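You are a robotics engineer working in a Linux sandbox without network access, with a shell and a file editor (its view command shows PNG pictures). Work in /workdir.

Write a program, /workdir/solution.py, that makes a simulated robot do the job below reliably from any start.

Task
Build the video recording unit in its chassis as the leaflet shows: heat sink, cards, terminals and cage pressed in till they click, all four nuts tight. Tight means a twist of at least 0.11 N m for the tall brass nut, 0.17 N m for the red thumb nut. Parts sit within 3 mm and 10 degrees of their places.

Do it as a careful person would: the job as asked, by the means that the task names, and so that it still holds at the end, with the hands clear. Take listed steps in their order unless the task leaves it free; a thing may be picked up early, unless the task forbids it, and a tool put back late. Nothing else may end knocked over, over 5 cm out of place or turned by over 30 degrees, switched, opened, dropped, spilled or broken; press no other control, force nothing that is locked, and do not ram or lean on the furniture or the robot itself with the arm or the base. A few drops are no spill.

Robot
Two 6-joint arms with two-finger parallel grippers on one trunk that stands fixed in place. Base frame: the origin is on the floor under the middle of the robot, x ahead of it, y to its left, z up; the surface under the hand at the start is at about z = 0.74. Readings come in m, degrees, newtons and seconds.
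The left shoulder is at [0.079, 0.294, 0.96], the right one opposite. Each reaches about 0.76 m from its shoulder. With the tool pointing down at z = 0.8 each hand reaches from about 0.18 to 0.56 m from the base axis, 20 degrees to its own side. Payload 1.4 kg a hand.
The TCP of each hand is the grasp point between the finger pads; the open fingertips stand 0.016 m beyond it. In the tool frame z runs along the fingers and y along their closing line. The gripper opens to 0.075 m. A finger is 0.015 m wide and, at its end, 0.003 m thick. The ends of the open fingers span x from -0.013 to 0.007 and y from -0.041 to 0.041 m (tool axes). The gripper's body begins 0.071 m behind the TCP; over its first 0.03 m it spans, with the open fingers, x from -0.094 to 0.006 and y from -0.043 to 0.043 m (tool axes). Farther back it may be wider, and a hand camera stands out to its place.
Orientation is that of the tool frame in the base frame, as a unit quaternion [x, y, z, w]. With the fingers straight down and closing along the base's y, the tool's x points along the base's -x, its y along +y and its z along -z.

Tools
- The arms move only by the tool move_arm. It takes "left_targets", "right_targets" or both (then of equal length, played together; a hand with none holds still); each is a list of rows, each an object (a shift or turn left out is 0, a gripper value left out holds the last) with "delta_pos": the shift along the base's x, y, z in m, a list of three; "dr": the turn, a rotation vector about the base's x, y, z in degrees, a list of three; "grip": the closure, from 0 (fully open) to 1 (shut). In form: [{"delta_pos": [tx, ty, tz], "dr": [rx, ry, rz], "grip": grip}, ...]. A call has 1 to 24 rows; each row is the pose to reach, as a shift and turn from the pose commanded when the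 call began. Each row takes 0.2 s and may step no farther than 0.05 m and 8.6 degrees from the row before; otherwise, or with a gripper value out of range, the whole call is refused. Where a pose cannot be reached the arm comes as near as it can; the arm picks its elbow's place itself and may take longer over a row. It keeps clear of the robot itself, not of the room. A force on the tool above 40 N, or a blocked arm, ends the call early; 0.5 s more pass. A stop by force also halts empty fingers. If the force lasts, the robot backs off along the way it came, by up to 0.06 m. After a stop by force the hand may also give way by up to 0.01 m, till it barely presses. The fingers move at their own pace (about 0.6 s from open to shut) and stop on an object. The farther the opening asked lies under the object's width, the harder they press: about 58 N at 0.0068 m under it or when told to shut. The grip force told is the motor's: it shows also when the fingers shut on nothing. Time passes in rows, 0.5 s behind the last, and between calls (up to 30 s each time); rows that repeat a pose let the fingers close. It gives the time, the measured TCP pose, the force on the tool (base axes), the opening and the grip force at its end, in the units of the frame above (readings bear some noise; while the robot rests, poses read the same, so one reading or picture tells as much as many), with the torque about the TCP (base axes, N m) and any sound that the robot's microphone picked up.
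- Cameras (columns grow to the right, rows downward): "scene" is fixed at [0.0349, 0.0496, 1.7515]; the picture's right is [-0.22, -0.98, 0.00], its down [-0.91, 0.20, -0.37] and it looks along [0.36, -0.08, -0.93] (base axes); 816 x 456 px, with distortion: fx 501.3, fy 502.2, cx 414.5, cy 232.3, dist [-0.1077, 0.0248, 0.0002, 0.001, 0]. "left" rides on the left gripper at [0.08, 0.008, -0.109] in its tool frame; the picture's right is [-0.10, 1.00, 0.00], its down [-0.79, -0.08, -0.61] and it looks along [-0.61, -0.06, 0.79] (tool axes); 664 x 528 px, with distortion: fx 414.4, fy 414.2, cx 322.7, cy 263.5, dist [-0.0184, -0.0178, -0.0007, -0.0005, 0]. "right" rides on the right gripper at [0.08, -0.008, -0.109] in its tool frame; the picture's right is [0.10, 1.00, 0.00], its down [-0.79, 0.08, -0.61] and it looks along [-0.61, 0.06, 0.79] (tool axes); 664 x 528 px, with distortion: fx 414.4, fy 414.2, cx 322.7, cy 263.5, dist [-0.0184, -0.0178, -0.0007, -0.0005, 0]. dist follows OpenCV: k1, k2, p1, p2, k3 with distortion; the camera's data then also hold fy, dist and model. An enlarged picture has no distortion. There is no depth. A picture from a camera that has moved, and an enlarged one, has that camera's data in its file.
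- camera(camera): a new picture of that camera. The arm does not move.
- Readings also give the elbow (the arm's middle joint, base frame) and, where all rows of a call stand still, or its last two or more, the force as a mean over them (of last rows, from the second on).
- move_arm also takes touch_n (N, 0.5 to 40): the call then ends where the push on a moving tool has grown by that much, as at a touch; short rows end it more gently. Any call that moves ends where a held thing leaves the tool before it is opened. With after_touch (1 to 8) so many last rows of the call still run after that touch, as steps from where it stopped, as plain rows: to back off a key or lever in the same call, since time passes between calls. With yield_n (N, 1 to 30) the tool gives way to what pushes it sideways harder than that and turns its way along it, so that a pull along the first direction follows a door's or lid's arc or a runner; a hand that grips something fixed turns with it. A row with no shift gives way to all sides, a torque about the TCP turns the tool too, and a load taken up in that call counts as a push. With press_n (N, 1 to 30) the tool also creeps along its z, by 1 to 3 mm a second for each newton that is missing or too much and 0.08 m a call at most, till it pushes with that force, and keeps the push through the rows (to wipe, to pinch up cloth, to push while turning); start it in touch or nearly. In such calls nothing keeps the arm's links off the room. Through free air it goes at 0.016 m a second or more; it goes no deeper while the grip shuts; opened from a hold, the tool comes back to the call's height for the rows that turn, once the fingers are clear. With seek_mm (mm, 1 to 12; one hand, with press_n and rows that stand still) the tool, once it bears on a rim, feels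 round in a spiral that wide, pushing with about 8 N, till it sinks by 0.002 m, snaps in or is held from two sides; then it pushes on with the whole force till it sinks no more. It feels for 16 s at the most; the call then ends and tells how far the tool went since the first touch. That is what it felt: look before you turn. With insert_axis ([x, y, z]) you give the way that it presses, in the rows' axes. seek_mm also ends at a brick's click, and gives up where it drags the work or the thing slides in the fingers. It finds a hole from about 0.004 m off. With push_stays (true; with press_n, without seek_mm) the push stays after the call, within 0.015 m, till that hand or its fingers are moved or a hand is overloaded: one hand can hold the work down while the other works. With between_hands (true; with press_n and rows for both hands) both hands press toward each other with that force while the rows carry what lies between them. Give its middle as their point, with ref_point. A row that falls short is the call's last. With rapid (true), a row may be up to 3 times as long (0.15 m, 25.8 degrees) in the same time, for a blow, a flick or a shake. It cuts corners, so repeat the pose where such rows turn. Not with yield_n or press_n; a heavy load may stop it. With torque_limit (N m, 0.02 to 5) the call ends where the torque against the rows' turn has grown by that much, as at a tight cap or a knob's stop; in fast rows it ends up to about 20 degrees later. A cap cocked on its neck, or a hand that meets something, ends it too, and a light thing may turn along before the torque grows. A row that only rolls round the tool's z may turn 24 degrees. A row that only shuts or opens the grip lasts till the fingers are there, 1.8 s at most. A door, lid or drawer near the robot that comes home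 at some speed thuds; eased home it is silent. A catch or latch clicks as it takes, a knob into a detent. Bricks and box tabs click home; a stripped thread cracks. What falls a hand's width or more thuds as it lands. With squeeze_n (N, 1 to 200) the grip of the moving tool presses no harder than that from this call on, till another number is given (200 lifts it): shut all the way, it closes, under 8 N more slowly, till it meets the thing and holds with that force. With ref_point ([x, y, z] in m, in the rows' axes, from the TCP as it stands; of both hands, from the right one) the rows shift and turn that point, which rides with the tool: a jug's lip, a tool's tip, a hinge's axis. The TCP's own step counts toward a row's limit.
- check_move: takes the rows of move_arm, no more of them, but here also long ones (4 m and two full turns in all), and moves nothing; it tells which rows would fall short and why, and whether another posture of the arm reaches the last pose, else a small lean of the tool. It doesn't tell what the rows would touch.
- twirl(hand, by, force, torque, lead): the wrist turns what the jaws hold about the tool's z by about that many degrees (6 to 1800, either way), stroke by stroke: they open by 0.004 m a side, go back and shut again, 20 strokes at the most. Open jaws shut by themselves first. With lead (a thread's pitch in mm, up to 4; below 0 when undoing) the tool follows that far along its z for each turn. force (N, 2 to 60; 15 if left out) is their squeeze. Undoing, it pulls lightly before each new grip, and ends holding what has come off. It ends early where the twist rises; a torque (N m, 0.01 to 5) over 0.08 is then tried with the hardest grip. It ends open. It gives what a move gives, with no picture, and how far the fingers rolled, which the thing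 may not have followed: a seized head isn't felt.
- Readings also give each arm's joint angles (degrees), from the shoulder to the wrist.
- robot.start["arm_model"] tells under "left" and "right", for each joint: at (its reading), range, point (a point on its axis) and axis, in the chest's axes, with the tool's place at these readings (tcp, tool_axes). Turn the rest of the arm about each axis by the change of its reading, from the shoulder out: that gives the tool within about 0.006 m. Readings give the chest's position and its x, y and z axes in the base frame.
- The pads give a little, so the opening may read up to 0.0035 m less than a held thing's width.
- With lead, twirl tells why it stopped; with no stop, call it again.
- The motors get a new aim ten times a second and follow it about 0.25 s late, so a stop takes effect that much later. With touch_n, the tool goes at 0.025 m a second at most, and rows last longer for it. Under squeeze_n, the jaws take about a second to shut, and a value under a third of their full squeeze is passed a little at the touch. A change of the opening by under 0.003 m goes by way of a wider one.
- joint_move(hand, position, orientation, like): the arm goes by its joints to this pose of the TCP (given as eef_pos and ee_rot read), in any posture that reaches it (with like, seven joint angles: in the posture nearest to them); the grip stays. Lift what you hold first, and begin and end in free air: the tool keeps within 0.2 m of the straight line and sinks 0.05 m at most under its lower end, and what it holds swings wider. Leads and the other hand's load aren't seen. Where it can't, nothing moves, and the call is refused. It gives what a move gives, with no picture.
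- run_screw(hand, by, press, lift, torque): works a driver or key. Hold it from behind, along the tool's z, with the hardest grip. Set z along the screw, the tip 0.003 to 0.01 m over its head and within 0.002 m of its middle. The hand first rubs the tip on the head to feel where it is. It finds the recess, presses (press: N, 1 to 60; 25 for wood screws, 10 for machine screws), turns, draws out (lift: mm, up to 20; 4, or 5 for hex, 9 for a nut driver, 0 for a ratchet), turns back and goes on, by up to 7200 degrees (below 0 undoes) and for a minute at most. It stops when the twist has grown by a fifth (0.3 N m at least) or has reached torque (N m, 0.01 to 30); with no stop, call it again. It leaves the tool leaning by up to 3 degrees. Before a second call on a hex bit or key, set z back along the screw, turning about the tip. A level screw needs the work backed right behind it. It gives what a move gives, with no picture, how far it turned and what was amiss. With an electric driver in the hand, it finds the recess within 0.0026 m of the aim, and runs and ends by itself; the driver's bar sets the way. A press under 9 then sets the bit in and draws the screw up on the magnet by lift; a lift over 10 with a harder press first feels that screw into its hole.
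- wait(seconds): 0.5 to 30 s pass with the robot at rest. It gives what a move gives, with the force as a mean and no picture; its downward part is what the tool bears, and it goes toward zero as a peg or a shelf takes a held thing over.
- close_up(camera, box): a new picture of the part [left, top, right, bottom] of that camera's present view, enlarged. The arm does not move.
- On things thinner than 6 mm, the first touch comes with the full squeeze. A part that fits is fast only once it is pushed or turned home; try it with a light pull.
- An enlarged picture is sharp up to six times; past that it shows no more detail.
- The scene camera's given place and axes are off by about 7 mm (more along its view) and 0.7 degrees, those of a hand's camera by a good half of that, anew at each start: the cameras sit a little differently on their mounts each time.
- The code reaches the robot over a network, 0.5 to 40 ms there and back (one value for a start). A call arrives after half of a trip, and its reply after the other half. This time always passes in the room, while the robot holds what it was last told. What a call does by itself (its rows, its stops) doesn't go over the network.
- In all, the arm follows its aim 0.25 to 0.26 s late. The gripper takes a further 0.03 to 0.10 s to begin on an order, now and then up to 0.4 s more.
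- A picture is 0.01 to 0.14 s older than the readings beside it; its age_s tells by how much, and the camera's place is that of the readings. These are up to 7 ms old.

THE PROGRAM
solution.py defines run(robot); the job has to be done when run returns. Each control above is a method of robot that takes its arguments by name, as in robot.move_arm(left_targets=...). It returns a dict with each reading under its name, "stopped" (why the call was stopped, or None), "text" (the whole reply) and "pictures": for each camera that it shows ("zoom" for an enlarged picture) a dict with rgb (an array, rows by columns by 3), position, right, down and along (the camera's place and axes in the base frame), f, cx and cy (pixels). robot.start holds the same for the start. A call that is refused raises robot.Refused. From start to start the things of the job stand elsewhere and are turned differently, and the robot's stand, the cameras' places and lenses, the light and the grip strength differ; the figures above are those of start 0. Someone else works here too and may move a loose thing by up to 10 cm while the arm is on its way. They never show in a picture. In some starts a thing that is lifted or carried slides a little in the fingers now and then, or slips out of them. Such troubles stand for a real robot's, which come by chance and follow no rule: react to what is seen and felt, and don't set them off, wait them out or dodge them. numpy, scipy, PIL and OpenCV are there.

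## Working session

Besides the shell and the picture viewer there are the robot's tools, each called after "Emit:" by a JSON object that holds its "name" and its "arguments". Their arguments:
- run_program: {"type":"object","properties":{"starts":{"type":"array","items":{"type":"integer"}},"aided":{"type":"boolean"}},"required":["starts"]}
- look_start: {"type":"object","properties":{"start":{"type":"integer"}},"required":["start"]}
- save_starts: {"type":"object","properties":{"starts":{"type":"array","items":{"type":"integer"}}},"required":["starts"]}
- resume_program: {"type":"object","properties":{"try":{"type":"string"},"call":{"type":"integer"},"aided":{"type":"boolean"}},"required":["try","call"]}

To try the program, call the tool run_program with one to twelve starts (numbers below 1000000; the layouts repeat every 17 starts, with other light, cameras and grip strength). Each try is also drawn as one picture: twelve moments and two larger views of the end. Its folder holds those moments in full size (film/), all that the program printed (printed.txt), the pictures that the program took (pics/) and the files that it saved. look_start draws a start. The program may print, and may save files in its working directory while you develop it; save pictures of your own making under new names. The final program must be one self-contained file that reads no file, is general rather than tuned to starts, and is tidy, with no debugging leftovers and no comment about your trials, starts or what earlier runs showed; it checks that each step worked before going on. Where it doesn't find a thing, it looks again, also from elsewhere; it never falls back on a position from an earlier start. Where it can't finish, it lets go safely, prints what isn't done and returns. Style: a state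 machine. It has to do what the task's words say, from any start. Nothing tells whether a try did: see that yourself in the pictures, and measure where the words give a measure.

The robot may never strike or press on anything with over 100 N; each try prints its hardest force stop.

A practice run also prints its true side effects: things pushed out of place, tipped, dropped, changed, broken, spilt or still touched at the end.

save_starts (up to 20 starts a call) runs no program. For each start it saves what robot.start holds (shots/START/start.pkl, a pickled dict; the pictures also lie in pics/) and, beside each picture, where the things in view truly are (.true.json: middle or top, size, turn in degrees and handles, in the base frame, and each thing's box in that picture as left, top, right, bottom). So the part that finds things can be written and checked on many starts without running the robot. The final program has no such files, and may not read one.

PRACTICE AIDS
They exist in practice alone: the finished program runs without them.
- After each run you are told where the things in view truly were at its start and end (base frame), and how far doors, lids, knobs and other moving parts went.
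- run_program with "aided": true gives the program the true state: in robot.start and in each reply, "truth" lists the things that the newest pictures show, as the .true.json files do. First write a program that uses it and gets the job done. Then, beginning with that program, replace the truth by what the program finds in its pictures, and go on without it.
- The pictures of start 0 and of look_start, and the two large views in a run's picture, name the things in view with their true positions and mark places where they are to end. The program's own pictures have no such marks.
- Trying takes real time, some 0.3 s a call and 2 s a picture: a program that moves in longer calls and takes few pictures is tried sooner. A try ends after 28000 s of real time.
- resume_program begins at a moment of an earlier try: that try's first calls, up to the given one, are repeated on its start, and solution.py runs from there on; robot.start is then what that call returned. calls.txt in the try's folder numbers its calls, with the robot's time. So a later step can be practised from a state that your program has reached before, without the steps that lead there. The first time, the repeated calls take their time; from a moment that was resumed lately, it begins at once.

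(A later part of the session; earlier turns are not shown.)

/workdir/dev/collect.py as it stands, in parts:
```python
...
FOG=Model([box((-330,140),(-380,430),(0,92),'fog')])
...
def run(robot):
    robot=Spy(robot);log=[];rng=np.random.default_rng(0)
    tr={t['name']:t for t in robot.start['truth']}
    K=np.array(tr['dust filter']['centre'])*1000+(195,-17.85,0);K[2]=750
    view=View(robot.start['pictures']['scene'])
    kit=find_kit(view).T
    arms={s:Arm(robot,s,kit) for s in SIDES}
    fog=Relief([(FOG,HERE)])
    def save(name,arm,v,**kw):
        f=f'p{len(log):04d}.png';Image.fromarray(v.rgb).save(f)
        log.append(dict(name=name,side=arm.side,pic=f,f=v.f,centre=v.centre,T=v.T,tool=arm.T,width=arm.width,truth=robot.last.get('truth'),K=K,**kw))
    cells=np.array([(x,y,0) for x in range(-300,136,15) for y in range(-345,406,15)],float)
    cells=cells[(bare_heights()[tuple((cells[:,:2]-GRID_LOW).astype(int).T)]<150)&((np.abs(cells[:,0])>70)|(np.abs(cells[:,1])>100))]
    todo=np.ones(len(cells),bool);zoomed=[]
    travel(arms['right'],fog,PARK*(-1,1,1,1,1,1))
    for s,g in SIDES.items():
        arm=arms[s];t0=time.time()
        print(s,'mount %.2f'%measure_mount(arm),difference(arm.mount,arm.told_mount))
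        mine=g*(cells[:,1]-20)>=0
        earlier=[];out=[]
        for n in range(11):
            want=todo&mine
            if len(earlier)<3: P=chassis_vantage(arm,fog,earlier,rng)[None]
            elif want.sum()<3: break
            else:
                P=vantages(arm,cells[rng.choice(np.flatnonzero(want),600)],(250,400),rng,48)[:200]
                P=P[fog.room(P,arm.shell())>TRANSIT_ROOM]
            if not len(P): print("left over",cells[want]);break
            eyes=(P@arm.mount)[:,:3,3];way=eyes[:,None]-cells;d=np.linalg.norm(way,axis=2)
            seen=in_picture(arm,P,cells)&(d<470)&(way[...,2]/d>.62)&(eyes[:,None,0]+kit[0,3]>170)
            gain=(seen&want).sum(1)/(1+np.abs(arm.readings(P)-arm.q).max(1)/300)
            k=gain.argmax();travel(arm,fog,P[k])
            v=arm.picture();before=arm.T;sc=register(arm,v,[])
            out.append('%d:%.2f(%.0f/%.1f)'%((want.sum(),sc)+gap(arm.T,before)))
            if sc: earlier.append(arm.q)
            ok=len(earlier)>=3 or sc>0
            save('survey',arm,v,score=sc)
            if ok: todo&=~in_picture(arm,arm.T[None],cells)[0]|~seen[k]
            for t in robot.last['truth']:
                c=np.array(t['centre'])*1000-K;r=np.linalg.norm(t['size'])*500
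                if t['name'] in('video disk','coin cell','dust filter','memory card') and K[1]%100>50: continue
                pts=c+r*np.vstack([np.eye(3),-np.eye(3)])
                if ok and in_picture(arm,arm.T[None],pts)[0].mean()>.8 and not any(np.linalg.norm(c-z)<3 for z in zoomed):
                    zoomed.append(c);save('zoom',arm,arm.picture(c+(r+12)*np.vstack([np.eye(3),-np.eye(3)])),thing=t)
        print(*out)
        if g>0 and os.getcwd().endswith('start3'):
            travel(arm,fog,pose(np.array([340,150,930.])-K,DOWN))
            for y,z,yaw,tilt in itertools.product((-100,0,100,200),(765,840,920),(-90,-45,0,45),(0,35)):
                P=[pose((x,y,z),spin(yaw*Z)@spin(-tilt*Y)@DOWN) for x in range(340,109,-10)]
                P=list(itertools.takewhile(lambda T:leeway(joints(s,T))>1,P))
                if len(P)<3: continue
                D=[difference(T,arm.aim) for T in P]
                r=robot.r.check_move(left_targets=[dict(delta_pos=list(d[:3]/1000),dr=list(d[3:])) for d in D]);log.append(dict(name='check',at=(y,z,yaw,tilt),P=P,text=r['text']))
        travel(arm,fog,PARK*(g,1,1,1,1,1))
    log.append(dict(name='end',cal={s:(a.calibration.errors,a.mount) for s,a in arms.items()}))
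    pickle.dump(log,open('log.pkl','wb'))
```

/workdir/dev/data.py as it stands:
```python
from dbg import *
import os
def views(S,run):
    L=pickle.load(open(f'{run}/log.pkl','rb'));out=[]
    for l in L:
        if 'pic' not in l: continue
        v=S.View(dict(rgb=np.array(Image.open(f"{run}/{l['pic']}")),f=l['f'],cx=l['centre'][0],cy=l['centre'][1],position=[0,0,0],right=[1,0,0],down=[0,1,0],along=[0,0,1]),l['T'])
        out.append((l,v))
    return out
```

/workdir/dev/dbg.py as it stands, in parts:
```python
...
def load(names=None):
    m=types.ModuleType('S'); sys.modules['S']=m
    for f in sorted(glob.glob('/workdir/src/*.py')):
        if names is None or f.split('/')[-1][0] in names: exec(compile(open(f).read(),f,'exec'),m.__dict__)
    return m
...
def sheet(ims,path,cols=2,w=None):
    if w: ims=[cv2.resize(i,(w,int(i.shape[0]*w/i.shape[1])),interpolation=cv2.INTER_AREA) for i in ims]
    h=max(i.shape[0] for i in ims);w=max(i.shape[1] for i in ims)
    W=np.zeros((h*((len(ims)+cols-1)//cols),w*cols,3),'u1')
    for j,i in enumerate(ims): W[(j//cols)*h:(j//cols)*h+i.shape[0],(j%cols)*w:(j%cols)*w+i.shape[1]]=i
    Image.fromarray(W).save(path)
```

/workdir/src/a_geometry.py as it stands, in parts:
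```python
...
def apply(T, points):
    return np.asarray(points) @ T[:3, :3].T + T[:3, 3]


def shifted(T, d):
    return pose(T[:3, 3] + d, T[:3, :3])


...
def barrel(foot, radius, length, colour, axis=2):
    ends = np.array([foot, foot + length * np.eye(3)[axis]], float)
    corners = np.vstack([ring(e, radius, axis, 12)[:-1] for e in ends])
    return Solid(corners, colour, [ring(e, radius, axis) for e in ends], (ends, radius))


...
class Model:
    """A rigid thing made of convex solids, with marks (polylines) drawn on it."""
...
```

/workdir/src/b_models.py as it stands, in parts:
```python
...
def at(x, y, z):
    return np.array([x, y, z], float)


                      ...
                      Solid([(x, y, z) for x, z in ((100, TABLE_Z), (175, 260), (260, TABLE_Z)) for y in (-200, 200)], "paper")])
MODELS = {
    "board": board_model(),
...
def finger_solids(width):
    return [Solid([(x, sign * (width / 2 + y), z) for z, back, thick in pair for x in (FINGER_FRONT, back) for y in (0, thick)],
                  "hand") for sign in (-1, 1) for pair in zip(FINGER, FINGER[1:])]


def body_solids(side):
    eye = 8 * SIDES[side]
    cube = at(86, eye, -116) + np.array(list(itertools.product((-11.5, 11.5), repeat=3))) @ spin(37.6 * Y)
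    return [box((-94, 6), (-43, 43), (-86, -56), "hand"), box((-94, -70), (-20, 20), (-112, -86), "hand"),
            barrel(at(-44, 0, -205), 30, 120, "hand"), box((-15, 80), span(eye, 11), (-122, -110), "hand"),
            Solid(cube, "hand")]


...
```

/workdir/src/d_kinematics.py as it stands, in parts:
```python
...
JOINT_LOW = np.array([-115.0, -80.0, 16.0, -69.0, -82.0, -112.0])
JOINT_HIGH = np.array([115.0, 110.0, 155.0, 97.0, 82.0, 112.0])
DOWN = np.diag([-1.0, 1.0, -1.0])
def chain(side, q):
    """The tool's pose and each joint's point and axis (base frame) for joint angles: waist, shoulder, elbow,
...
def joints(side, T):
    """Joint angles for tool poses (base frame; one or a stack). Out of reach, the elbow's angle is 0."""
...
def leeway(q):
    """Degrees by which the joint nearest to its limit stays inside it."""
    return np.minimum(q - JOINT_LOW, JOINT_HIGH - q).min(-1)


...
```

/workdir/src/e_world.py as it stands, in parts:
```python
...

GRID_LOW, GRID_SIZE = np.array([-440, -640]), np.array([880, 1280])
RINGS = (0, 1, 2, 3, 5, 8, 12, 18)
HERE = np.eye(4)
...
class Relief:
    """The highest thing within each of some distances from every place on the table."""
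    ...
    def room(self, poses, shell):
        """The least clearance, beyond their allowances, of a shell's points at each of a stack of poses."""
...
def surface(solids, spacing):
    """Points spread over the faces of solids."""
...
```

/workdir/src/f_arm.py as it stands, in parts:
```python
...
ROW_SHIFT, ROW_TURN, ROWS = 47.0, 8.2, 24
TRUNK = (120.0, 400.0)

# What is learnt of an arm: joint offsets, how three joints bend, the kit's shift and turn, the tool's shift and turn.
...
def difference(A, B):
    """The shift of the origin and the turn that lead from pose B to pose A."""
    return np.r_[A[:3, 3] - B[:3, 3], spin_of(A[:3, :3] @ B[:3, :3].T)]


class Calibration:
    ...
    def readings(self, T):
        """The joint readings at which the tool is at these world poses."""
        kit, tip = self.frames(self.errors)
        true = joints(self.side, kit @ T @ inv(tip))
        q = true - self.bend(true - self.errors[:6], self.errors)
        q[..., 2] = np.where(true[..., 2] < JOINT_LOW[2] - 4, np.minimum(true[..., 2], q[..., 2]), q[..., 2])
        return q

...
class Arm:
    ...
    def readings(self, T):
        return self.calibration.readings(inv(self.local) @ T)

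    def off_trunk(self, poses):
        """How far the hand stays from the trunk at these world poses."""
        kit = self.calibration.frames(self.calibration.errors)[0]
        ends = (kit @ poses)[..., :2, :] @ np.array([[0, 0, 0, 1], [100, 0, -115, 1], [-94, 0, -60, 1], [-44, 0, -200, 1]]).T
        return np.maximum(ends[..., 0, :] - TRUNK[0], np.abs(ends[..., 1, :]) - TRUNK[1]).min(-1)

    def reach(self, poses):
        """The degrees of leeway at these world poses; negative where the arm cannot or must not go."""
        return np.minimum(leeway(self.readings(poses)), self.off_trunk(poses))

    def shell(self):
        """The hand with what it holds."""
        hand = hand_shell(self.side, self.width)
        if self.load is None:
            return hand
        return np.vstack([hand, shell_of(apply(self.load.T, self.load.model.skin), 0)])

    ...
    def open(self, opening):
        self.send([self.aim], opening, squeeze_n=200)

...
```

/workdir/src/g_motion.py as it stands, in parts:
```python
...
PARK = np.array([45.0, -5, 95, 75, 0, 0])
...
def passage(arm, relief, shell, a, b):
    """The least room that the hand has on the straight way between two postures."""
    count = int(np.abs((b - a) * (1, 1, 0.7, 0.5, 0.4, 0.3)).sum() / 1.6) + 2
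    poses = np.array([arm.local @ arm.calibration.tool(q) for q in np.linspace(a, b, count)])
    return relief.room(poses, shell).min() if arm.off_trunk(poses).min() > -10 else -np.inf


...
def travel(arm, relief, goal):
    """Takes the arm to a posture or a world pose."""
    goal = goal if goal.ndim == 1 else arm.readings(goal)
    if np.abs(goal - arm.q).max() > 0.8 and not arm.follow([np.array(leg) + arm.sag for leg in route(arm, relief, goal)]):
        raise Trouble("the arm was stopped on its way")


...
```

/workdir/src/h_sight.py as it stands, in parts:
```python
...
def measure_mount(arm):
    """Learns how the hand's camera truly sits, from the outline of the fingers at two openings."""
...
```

Emit:
{"name": "run_program", "arguments": {"starts": [3,6,12,16], "aided": true}}

```text
start 3: the program ran to its end; ended at 73 s after 137 calls; force stops 0; side effects: none; picture: runs/010_start3/film.png
truly, at the start (base frame, m): main board middle [0.492, 0.317, 0.765], turned -90.0 degrees; coin cell middle [0.289, 0.165, 0.76], turned -90.0 degrees; cooling fan middle [0.246, 0.309, 0.77], turned -88.0 degrees; dust filter middle [0.265, 0.105, 0.778], turned -90.0 degrees; video disk middle [0.3, -0.07, 0.785], turned -90.0 degrees; video disk middle [0.3, -0.135, 0.785], turned -90.0 degrees; recorder lid middle [0.468, -0.138, 0.791], turned -90.0 degrees; tall brass nut middle [0.24, 0.199, 0.761], turned -166.0 degrees; tall brass nut middle [0.244, 0.419, 0.751], turned -77.0 degrees; heat sink middle [0.238, 0.253, 0.759], turned 35.0 degrees; memory card middle [0.385, 0.255, 0.764], turned -90.0 degrees; power card middle [0.31, 0.394, 0.75], turned -112.0 degrees; alarm terminal middle [0.321, 0.331, 0.759], turned 95.0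 degrees; alarm terminal middle [0.329, 0.195, 0.759], turned 149.0 degrees; disk cage middle [0.3, 0.015, 0.77], turned -90.0 degrees; red thumb nut middle [0.206, -0.008, 0.757], turned -171.0 degrees
truly, at the end (base frame, m): main board middle [0.492, 0.317, 0.765], turned -90.0 degrees; coin cell middle [0.289, 0.165, 0.76], turned -90.0 degrees; cooling fan middle [0.246, 0.309, 0.77], turned -88.0 degrees; dust filter middle [0.265, 0.105, 0.778], turned -90.0 degrees; video disk middle [0.3, -0.07, 0.785], turned -90.0 degrees; video disk middle [0.3, -0.135, 0.785], turned -90.0 degrees; recorder lid middle [0.468, -0.138, 0.791], turned -90.0 degrees; tall brass nut middle [0.24, 0.199, 0.761], turned -166.0 degrees; tall brass nut middle [0.244, 0.419, 0.751], turned -77.0 degrees; heat sink middle [0.238, 0.253, 0.759], turned 35.0 degrees; memory card middle [0.385, 0.255, 0.764], turned -90.0 degrees; power card middle [0.31, 0.394, 0.75], turned -112.0 degrees; alarm terminal middle [0.321, 0.331, 0.759], turned 95.0 degrees; alarm terminal middle [0.329, 0.195, 0.759], turned 149.0 degrees; disk cage middle [0.3, 0.015, 0.77], turned -90.0 degrees; red thumb nut middle [0.206, -0.008, 0.757], turned -171.0 degrees
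left mount 0.82 [ 1.76 -0.48  0.92  0.09  0.16 -0.03]
620:0.58(15/3.7) 485:0.57(3/0.4) 405:0.60(3/0.4) 374:0.65(2/0.2) 97:0.67(1/0.4) 54:0.60(3/0.9) 14:0.53(3/0.9) 5:0.67(2/0.6)
right mount 0.88 [-0.36 -0.23  5.55  0.18  0.3  -0.1 ]
430:0.60(29/5.8) 406:0.58(4/0.8) 392:0.59(1/0.3) 339:0.50(5/0.6) 60:0.55(4/0.4) 17:0.43(1/0.6)

start 6: the program ran to its end; ended at 66 s after 49 calls; force stops 0; side effects: none; picture: runs/010_start6/film.png
truly, at the start (base frame, m): main board middle [0.542, 0.217, 0.765], turned -90.0 degrees; coin cell middle [0.339, 0.065, 0.76], turned -90.0 degrees; cooling fan middle [0.268, 0.188, 0.77], turned -16.0 degrees; dust filter middle [0.315, 0.005, 0.778], turned -90.0 degrees; video disk middle [0.35, -0.17, 0.785], turned -90.0 degrees; video disk middle [0.35, -0.235, 0.785], turned -90.0 degrees; recorder lid middle [0.518, -0.238, 0.791], turned -90.0 degrees; tall brass nut middle [0.299, 0.073, 0.761], turned -145.0 degrees; tall brass nut middle [0.376, 0.042, 0.761], turned -106.0 degrees; heat sink middle [0.352, 0.289, 0.756], turned 83.0 degrees; memory card middle [0.435, 0.155, 0.764], turned -90.0 degrees; power card middle [0.245, -0.049, 0.748], turned 5.0 degrees; alarm terminal middle [0.463, 0.214, 0.759], turned 105.0 degrees; alarm terminal middle [0.235, 0.165, 0.745], turned -95.0 degrees; disk cage middle [0.35, -0.085, 0.77], turned -90.0 degrees; red thumb nut middle [0.322, -0.363, 0.754], turned 146.0 degrees
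truly, at the end (base frame, m): main board middle [0.542, 0.217, 0.765], turned -90.0 degrees; coin cell middle [0.339, 0.065, 0.76], turned -90.0 degrees; cooling fan middle [0.268, 0.188, 0.77], turned -16.0 degrees; dust filter middle [0.315, 0.005, 0.778], turned -90.0 degrees; video disk middle [0.35, -0.17, 0.785], turned -90.0 degrees; video disk middle [0.35, -0.235, 0.785], turned -90.0 degrees; recorder lid middle [0.518, -0.238, 0.791], turned -90.0 degrees; tall brass nut middle [0.299, 0.073, 0.761], turned -145.0 degrees; tall brass nut middle [0.376, 0.042, 0.761], turned -106.0 degrees; heat sink middle [0.352, 0.289, 0.756], turned 83.0 degrees; memory card middle [0.435, 0.155, 0.764], turned -90.0 degrees; power card middle [0.245, -0.049, 0.748], turned 5.0 degrees; alarm terminal middle [0.463, 0.214, 0.759], turned 105.0 degrees; alarm terminal middle [0.235, 0.165, 0.745], turned -95.0 degrees; disk cage middle [0.35, -0.085, 0.77], turned -90.0 degrees; red thumb nut middle [0.322, -0.363, 0.754], turned 146.0 degrees
left mount 0.78 [-0.1   6.2  -1.9  -0.12  0.18 -0.26]
620:0.57(17/2.8) 461:0.57(2/0.5) 421:0.62(5/0.6) 358:0.58(2/0.3) 87:0.63(3/0.7) 19:0.00(1/0.1) 8:0.60(1/0.3)
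right mount 0.82 [-0.58  1.59 -2.42 -0.14  0.04  0.27]
479:0.61(17/2.8) 479:0.64(1/0.2) 370:0.56(2/0.1) 360:0.46(2/0.4) 47:0.50(2/0.5) 10:0.57(2/0.5)

start 12: the program ran to its end; ended at 63 s after 47 calls; force stops 0; side effects: none; picture: runs/010_start12/film.png
truly, at the start (base frame, m): main board middle [0.534, 0.183, 0.765], turned -76.0 degrees; coin cell middle [0.34, 0.065, 0.76], turned -90.0 degrees; cooling fan middle [0.325, 0.309, 0.745], turned 31.0 degrees; dust filter middle [0.315, 0.005, 0.778], turned -90.0 degrees; video disk middle [0.35, -0.17, 0.785], turned -90.0 degrees; video disk middle [0.35, -0.235, 0.785], turned -90.0 degrees; recorder lid middle [0.518, -0.238, 0.791], turned -90.0 degrees; tall brass nut middle [0.258, 0.043, 0.761], turned 94.0 degrees; tall brass nut middle [0.391, 0.178, 0.761], turned -155.0 degrees; heat sink middle [0.414, 0.245, 0.759], turned -113.0 degrees; memory card middle [0.435, 0.155, 0.764], turned -90.0 degrees; power card middle [0.359, -0.014, 0.766], turned -23.0 degrees; alarm terminal middle [0.291, 0.321, 0.749], turned -90.0 degrees; alarm terminal middle [0.269, -0.094, 0.759], turned -160.0 degrees; disk cage middle [0.35, -0.085, 0.77], turned -90.0 degrees; red thumb nut middle [0.247, -0.176, 0.749], turned 45.0 degrees
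truly, at the end (base frame, m): main board middle [0.534, 0.183, 0.765], turned -76.0 degrees; coin cell middle [0.34, 0.065, 0.76], turned -90.0 degrees; cooling fan middle [0.325, 0.309, 0.745], turned 31.0 degrees; dust filter middle [0.315, 0.005, 0.778], turned -90.0 degrees; video disk middle [0.35, -0.17, 0.785], turned -90.0 degrees; video disk middle [0.35, -0.235, 0.785], turned -90.0 degrees; recorder lid middle [0.518, -0.238, 0.791], turned -90.0 degrees; tall brass nut middle [0.258, 0.043, 0.761], turned 94.0 degrees; tall brass nut middle [0.391, 0.178, 0.761], turned -155.0 degrees; heat sink middle [0.414, 0.245, 0.759], turned -113.0 degrees; memory card middle [0.435, 0.155, 0.764], turned -90.0 degrees; power card middle [0.359, -0.014, 0.766], turned -23.0 degrees; alarm terminal middle [0.291, 0.321, 0.749], turned -90.0 degrees; alarm terminal middle [0.269, -0.094, 0.759], turned -160.0 degrees; disk cage middle [0.35, -0.085, 0.77], turned -90.0 degrees; red thumb nut middle [0.247, -0.176, 0.749], turned 45.0 degrees
left mount 0.88 [-1.9   2.19  6.58  0.25  0.02 -0.24]
620:0.52(15/2.3) 458:0.51(5/0.6) 414:0.54(2/0.5) 378:0.58(5/0.5) 90:0.61(2/0.3) 24:0.60(0/0.3) 11:0.66(3/0.9)
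right mount 0.86 [ 3.06  0.54 -1.69  0.31  0.33 -0.17]
448:0.56(16/3.4) 384:0.60(2/0.2) 366:0.56(2/0.4) 362:0.00(1/0.1) 51:0.62(3/0.8) 3:0.72(2/0.3)

start 16: the program ran to its end; ended at 65 s after 55 calls; force stops 0; side effects: none; picture: runs/010_start16/film.png
truly, at the start (base frame, m): main board middle [0.592, 0.167, 0.765], turned -90.0 degrees; coin cell middle [0.389, 0.015, 0.76], turned -90.0 degrees; cooling fan middle [0.427, -0.339, 0.77], turned 96.0 degrees; dust filter middle [0.365, -0.045, 0.778], turned -90.0 degrees; video disk middle [0.4, -0.22, 0.785], turned -90.0 degrees; video disk middle [0.4, -0.285, 0.785], turned -90.0 degrees; recorder lid middle [0.568, -0.288, 0.791], turned -90.0 degrees; tall brass nut middle [0.426, 0.112, 0.761], turned -86.0 degrees; tall brass nut middle [0.345, 0.004, 0.761], turned 69.0 degrees; heat sink middle [0.434, 0.261, 0.749], turned 140.0 degrees; memory card middle [0.485, 0.105, 0.764], turned -90.0 degrees; power card middle [0.316, -0.062, 0.755], turned 30.0 degrees; alarm terminal middle [0.37, 0.077, 0.759], turned 40.0 degrees; alarm terminal middle [0.289, -0.133, 0.745], turned 61.0 degrees; disk cage middle [0.401, -0.114, 0.77], turned -86.0 degrees; red thumb nut middle [0.293, -0.307, 0.752], turned -87.0 degrees
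truly, at the end (base frame, m): main board middle [0.592, 0.167, 0.765], turned -90.0 degrees; coin cell middle [0.389, 0.015, 0.76], turned -90.0 degrees; cooling fan middle [0.427, -0.339, 0.77], turned 96.0 degrees; dust filter middle [0.365, -0.045, 0.778], turned -90.0 degrees; video disk middle [0.4, -0.22, 0.785], turned -90.0 degrees; video disk middle [0.4, -0.285, 0.785], turned -90.0 degrees; recorder lid middle [0.568, -0.288, 0.791], turned -90.0 degrees; tall brass nut middle [0.426, 0.112, 0.761], turned -86.0 degrees; tall brass nut middle [0.345, 0.004, 0.761], turned 69.0 degrees; heat sink middle [0.434, 0.261, 0.749], turned 140.0 degrees; memory card middle [0.485, 0.105, 0.764], turned -90.0 degrees; power card middle [0.316, -0.062, 0.755], turned 30.0 degrees; alarm terminal middle [0.37, 0.077, 0.759], turned 40.0 degrees; alarm terminal middle [0.289, -0.133, 0.745], turned 61.0 degrees; disk cage middle [0.401, -0.114, 0.77], turned -86.0 degrees; red thumb nut middle [0.293, -0.307, 0.752], turned -87.0 degrees
left mount 0.80 [ 1.44  0.5  -1.1   0.31  0.26 -0.02]
620:0.56(13/3.3) 461:0.62(3/0.7) 375:0.60(1/0.2) 335:0.62(3/0.6) 91:0.56(2/0.5) 40:0.53(1/0.6) 7:0.67(1/0.2) 3:0.60(2/0.6)
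right mount 0.84 [-4.8   0.32  5.05  0.21  0.25  0.04]
477:0.59(17/4.6) 432:0.63(6/0.3) 429:0.62(2/0.3) 348:0.61(4/0.5) 111:0.58(3/1.3) 17:0.62(2/0.8)
```

```bash
cd /workdir; cat > tmp/t12.py <<'EOF'
import sys,time,json,re; sys.path.insert(0,'/workdir/dev')
from data import *
S=load();globals().update({k:v for k,v in S.__dict__.items() if not k.startswith('_')})
for l in pickle.load(open('runs/010_start3/log.pkl','rb')):
    if l['name']=='check':
        m=re.search(r'row (\d+):([^;]*)',l['text']);k=int(m.group(1))-1 if m else len(l['P'])-1
        T=l['P'][k];pts=chain('left',joints('left',T))[1]
        print(l['at'],'x',T[0,3],('body' if 'body' in m.group(2) else m.group(2)) if m else 'OK','wrist',pts[4].round(),'w2',pts[3].round(),'cam',apply(T,(86,8,-116)).round())
ims=[]
for r in ('009_start2','010_start3','010_start6','010_start12','010_start16'):
    V=[(l,v) for l,v in views(S,'runs/'+r) if l['name']=='zoom'];print(r,len(V))
    ims+=[v.rgb for l,v in V]
sheet(ims,'tmp/a.png',10,166)
EOF
rm -f tmp/a.png; OMP_NUM_THREADS=1 python tmp/t12.py | cut -c1-130 | awk 'NR%2==1 || /start/'
```

```text
(-100, 765, -90, 0) x 220.0 body wrist [ 220. -144.  931.] w2 [ 220. -144. 1005.] cam [228. -14. 881.]
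(-100, 765, -45, 35) x 260.0 body wrist [218. -58. 926.] w2 [202. -21. 988.] cam [169.   3. 811.]
(-100, 765, 0, 35) x 310.0 body wrist [ 251. -100.  926.] w2 [241. -81. 997.] cam [173. -92. 811.]
(-100, 840, -90, 35) x 210.0 body wrist [ 210.  -41. 1001.] w2 [ 194.   -4. 1064.] cam [218.  37. 886.]
(-100, 840, 0, 0) x 160.0 body wrist [ 204. -100. 1006.] w2 [ 204. -100. 1080.] cam [ 74. -92. 956.]
(-100, 840, 45, 0) x 200.0 OK wrist [ 231.  -69. 1006.] w2 [ 231.  -69. 1080.] cam [ 134. -155.  956.]
(-100, 920, -45, 35) x 110.0 OK wrist [  68.  -58. 1081.] w2 [  67.  -25. 1147.] cam [ 19.   3. 966.]
(0, 765, -90, 0) x 220.0 body wrist [220. -44. 931.] w2 [ 220.  -44. 1005.] cam [228.  86. 881.]
(0, 765, -45, 0) x 210.0 body wrist [241. -31. 931.] w2 [ 241.  -31. 1005.] cam [155.  66. 881.]
(0, 765, 0, 0) x 160.0 body wrist [204.  -0. 931.] w2 [ 204.    0. 1005.] cam [ 74.   8. 881.]
(0, 765, 45, 0) x 200.0 body wrist [231.  31. 931.] w2 [ 231.   31. 1005.] cam [134. -55. 881.]
(0, 840, -90, 0) x 200.0 body wrist [ 200.  -44. 1006.] w2 [ 200.  -44. 1080.] cam [208.  86. 956.]
(0, 840, -45, 0) x 190.0 body wrist [ 221.  -31. 1006.] w2 [ 221.  -31. 1080.] cam [135.  66. 956.]
(0, 840, 0, 0) x 160.0 body wrist [ 204.   -0. 1006.] w2 [ 204.    0. 1080.] cam [ 74.   8. 956.]
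(0, 840, 45, 0) x 190.0 body wrist [ 221.   31. 1006.] w2 [ 221.   31. 1080.] cam [124. -55. 956.]
(0, 920, -90, 0) x 110.0 OK wrist [ 110.  -44. 1086.] w2 [ 110.  -44. 1160.] cam [ 118.   86. 1036.]
(0, 920, -45, 0) x 110.0 OK wrist [ 141.  -31. 1086.] w2 [ 141.  -31. 1160.] cam [  55.   66. 1036.]
(0, 920, 0, 0) x 110.0 OK wrist [ 154.    0. 1086.] w2 [ 154.    0. 1160.] cam [  24.    8. 1036.]
(0, 920, 45, 0) x 150.0 OK wrist [ 181.   31. 1086.] w2 [ 181.   31. 1160.] cam [  84.  -55. 1036.]
(100, 765, -90, 0) x 220.0 body wrist [220.  56. 931.] w2 [ 220.   56. 1005.] cam [228. 186. 881.]
(100, 765, -45, 0) x 210.0 body wrist [241.  69. 931.] w2 [ 241.   69. 1005.] cam [155. 166. 881.]
(100, 765, 0, 0) x 160.0 body wrist [204. 100. 931.] w2 [ 204.  100. 1005.] cam [ 74. 108. 881.]
(100, 765, 45, 0) x 200.0 body wrist [231. 131. 931.] w2 [ 231.  131. 1005.] cam [134.  45. 881.]
(100, 840, -90, 0) x 200.0 body wrist [ 200.   56. 1006.] w2 [ 200.   56. 1080.] cam [208. 186. 956.]
(100, 840, -45, 0) x 190.0 body wrist [ 221.   69. 1006.] w2 [ 221.   69. 1080.] cam [135. 166. 956.]
(100, 840, 0, 0) x 160.0 body wrist [ 204.  100. 1006.] w2 [ 204.  100. 1080.] cam [ 74. 108. 956.]
(100, 840, 45, 0) x 190.0 body wrist [ 221.  131. 1006.] w2 [ 221.  131. 1080.] cam [124.  45. 956.]
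(100, 920, -90, 0) x 110.0 OK wrist [ 110.   56. 1086.] w2 [ 110.   56. 1160.] cam [ 118.  186. 1036.]
(100, 920, -45, 0) x 110.0 OK wrist [ 141.   69. 1086.] w2 [ 141.   69. 1160.] cam [  55.  166. 1036.]
(100, 920, 0, 0) x 110.0 OK wrist [ 154.  100. 1086.] w2 [ 154.  100. 1160.] cam [  24.  108. 1036.]
(100, 920, 45, 0) x 110.0 OK wrist [ 141.  131. 1086.] w2 [ 141.  131. 1160.] cam [  44.   45. 1036.]
(200, 765, -90, 0) x 220.0 body wrist [220. 156. 931.] w2 [ 220.  156. 1005.] cam [228. 286. 881.]
(200, 765, -45, 0) x 210.0 body wrist [241. 169. 931.] w2 [ 241.  169. 1005.] cam [155. 266. 881.]
(200, 765, 0, 0) x 180.0 body wrist [224. 200. 931.] w2 [ 224.  200. 1005.] cam [ 94. 208. 881.]
(200, 765, 45, 0) x 200.0 body wrist [231. 231. 931.] w2 [ 231.  231. 1005.] cam [134. 145. 881.]
(200, 840, -90, 0) x 200.0 body wrist [ 200.  156. 1006.] w2 [ 200.  156. 1080.] cam [208. 286. 956.]
(200, 840, -45, 0) x 190.0 body wrist [ 221.  169. 1006.] w2 [ 221.  169. 1080.] cam [135. 266. 956.]
(200, 840, 0, 0) x 160.0 body wrist [ 204.  200. 1006.] w2 [ 204.  200. 1080.] cam [ 74. 208. 956.]
(200, 840, 45, 0) x 190.0 body wrist [ 221.  231. 1006.] w2 [ 221.  231. 1080.] cam [124. 145. 956.]
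(200, 920, -90, 0) x 110.0 OK wrist [ 110.  156. 1086.] w2 [ 110.  156. 1160.] cam [ 118.  286. 1036.]
(200, 920, -45, 0) x 130.0 body wrist [ 161.  169. 1086.] w2 [ 161.  169. 1160.] cam [  75.  266. 1036.]
(200, 920, 0, 0) x 110.0 body wrist [ 154.  200. 1086.] w2 [ 154.  200. 1160.] cam [  24.  208. 1036.]
(200, 920, 45, 0) x 130.0 body wrist [ 161.  231. 1086.] w2 [ 161.  231. 1160.] cam [  64.  145. 1036.]
009_start2 10
010_start3 11
010_start6 11
010_start12 10
010_start16 16
```

```bash
cd /workdir; cat > tmp/t13.py <<'EOF'
import sys,time,json,re; sys.path.insert(0,'/workdir/dev')
from data import *
from scipy.optimize import least_squares
S=load();globals().update({k:v for k,v in S.__dict__.items() if not k.startswith('_')})
D=[]
for l in pickle.load(open('runs/010_start3/log.pkl','rb')):
    if l['name']=='check':
        m=re.search(r'row (\d+):([^;]*)',l['text'])
        if m and 'body' in m.group(2):
            k=int(m.group(1))-1
            if k: D.append((l['at'],1,shifted(l['P'][k],5*X)))
        elif not m: D+=[(l['at'],0,T) for T in l['P'][::-1][:1]]
B=body_solids('left')
for name,sol in (('nocam',B[:3]+finger_solids(75)),('cam',B+finger_solids(75))):
    pts=surface(sol,12)
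    def dist(p,T):
        w=apply(T,pts);d=np.c_[w[:,0]-p[0],np.maximum(p[1]-w[:,2],w[:,2]-p[2])]
        return (np.linalg.norm(np.maximum(d,0),axis=1)+np.minimum(d.max(1),0)).min()-p[3]
    f=lambda p:np.array([dist(p,T) if h else min(dist(p,T),0) for a,h,T in D])
    r=least_squares(f,[160,900,980,10],loss='soft_l1',f_scale=4)
    print(name,r.x,r.cost,[(a,h,round(e)) for (a,h,T),e in zip(D,r.fun) if abs(e)>9])
EOF
OMP_NUM_THREADS=1 python tmp/t13.py
```

```text
nocam [221.14 929.24 937.83  -3.23] 32.62887433831722 []
cam [228.27 941.04 903.4   19.93] 18.847593129227533 []
```

View /workdir/tmp/a.png

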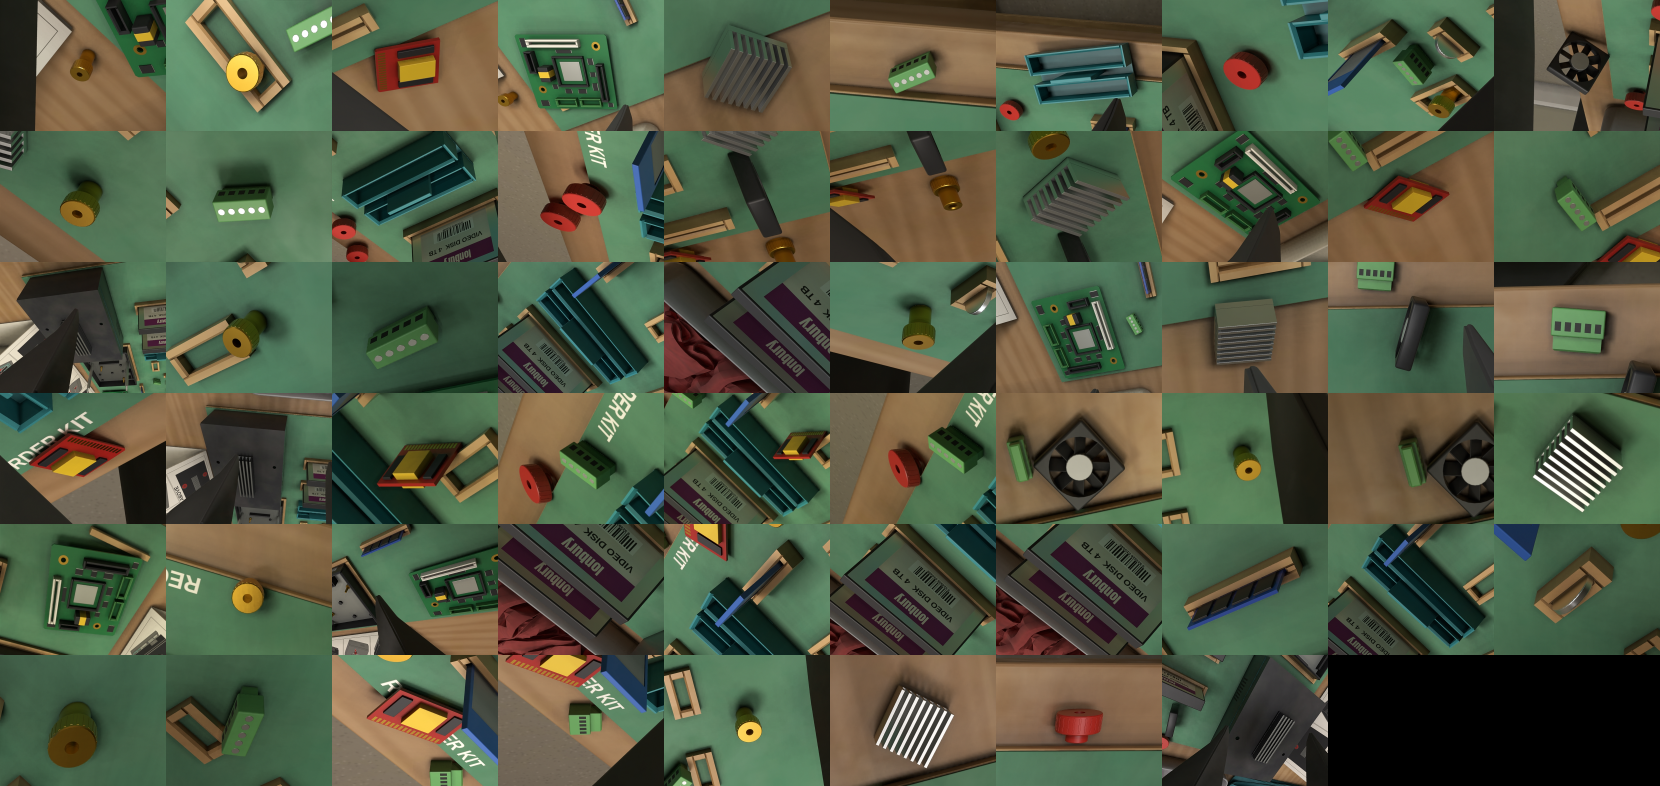

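```bash
cd /workdir; cat >> tmp/t13.py <<'EOF'
print(len(D))
pts=surface(B+finger_solids(75),8)
for top in range(840,885,5):
    def front(T):
        w=apply(T,pts);w=w[w[:,2]<top];return w[:,0].min() if len(w) else 999
    F=np.array([front(T) for a,h,T in D if h and a[1]<900 and a[0]<200]);G=[front(T) for a,h,T in D if not h]
    print(top,np.percentile(F,[0,10,50,90,100]).round(),min(G))
top=860
print([(a,round(front(T))) for a,h,T in D if h and abs(front(T)-162)>8])
EOF
OMP_NUM_THREADS=1 python tmp/t13.py | tail -11
```

```text
86
840 [155. 158. 164. 180. 181.] 160.47292471545904
845 [155. 158. 164. 177. 178.] 160.47292471545904
850 [155. 158. 164. 174. 175.] 160.47292471545904
855 [155. 158. 164. 167. 168.] 160.47292471545904
860 [155. 156. 164. 167. 168.] 160.47292471545904
865 [ 77. 129. 159. 164. 164.] 160.47292471545904
870 [ 75. 127. 157. 164. 164.] 160.47292471545904
875 [ 45.  69. 152. 164. 164.] 116.91883899899298
880 [ 34.  69. 151. 164. 164.] 109.15921621647429
[((0, 920, 0, 35), 999), ((200, 765, 0, 0), 179), ((200, 840, 0, 35), 226), ((200, 920, -90, 35), 999), ((200, 920, -45, 0), 999), ((200, 920, -45, 35), 999), ((200, 920, 0, 0), 999), ((200, 920, 0, 35), 999), ((200, 920, 45, 0), 999)]
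```

```bash
cd /workdir; python - <<'EOF'
s=open('/workdir/src/f_arm.py').read()
old=s[s.index('    def off_trunk(self, poses):'):s.index('    def shell(self):')]
s=s.replace(old,'''    def reach(self, poses):
        """The degrees of leeway at these world poses; negative where the arm cannot go."""
        return leeway(self.readings(poses))

''').replace('TRUNK = (120.0, 400.0)\n','')
open('/workdir/src/f_arm.py','w').write(s)
s=open('/workdir/src/g_motion.py').read()
s=s.replace("    return relief.room(poses, shell).min() if arm.off_trunk(poses).min() > -10 else -np.inf","    return relief.room(poses, shell).min()")
open('/workdir/src/g_motion.py','w').write(s)
s=open('/workdir/src/e_world.py').read()
s=s.replace("np.array([-440, -640]), np.array([880, 1280])","np.array([-620, -700]), np.array([960, 1400])")
open('/workdir/src/e_world.py','w').write(s)
s=open('/workdir/src/b_models.py').read()
s=s.replace('MODELS = {','''TRUNK = Model([box((-200, 165), (-380, 380), (500, 860), "trunk")]
              + [barrel(at(60, y, 500), 78, 530, "trunk") for y in (-300, 300)])
MODELS = {''')
open('/workdir/src/b_models.py','w').write(s)
s=open('/workdir/src/d_kinematics.py').read()
s=s.replace("110.0, 155.0,","110.0, 145.0,")
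open('/workdir/src/d_kinematics.py','w').write(s)
s=open('/workdir/dev/collect.py').read()
s=s.replace("fog=Relief([(FOG,HERE)])","fog=Relief([(FOG,HERE),(TRUNK,inv(kit))])")
a=s.index("        if g>0 and os.getcwd()");b=s.index("        travel(arm,fog,PARK*(g")
s=s[:a]+s[b:]
s=s.replace("print(s,'mount %.2f'%measure_mount(arm),difference(arm.mount,arm.told_mount))","print(s,'mount %.2f'%measure_mount(arm),end=' ')").replace("'%d:%.2f(%.0f/%.1f)'%((want.sum(),sc)+gap(arm.T,before))","'%.2f(%.0f)'%(sc,gap(arm.T,before)[0])")
s=s.replace(" and K[1]%100>50: continue"," and int(os.getcwd().split('start')[1])%3: continue").replace("if t['name'] in('video disk'","if 'shirt' in t['name']: continue\n                if t['name'] in('video disk'").replace("np.linalg.norm(c-z)<3 for z in zoomed","np.linalg.norm(c-z)<3 for z in zoomed[:None if rng.random()<.75 else 0]")
open('/workdir/dev/collect.py','w').write(s)
EOF
OMP_NUM_THREADS=1 python tmp/fake.py
```

```text
left mount 0.05 Traceback (most recent call last):
  File "/workdir/tmp/fake.py", line 25, in <module>
    f=Fake();run(f);print(f.rows)
             ~~~^^^
  File "/workdir/dev/collect.py", line 54, in run
    if t['name'] in('video disk','coin cell','dust filter','memory card') and int(os.getcwd().split('start')[1])%3: continue
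                                                                                  ~~~~~~~~~~~~~~~~~~~~~~~~~~^^^
IndexError: list index out of range
```

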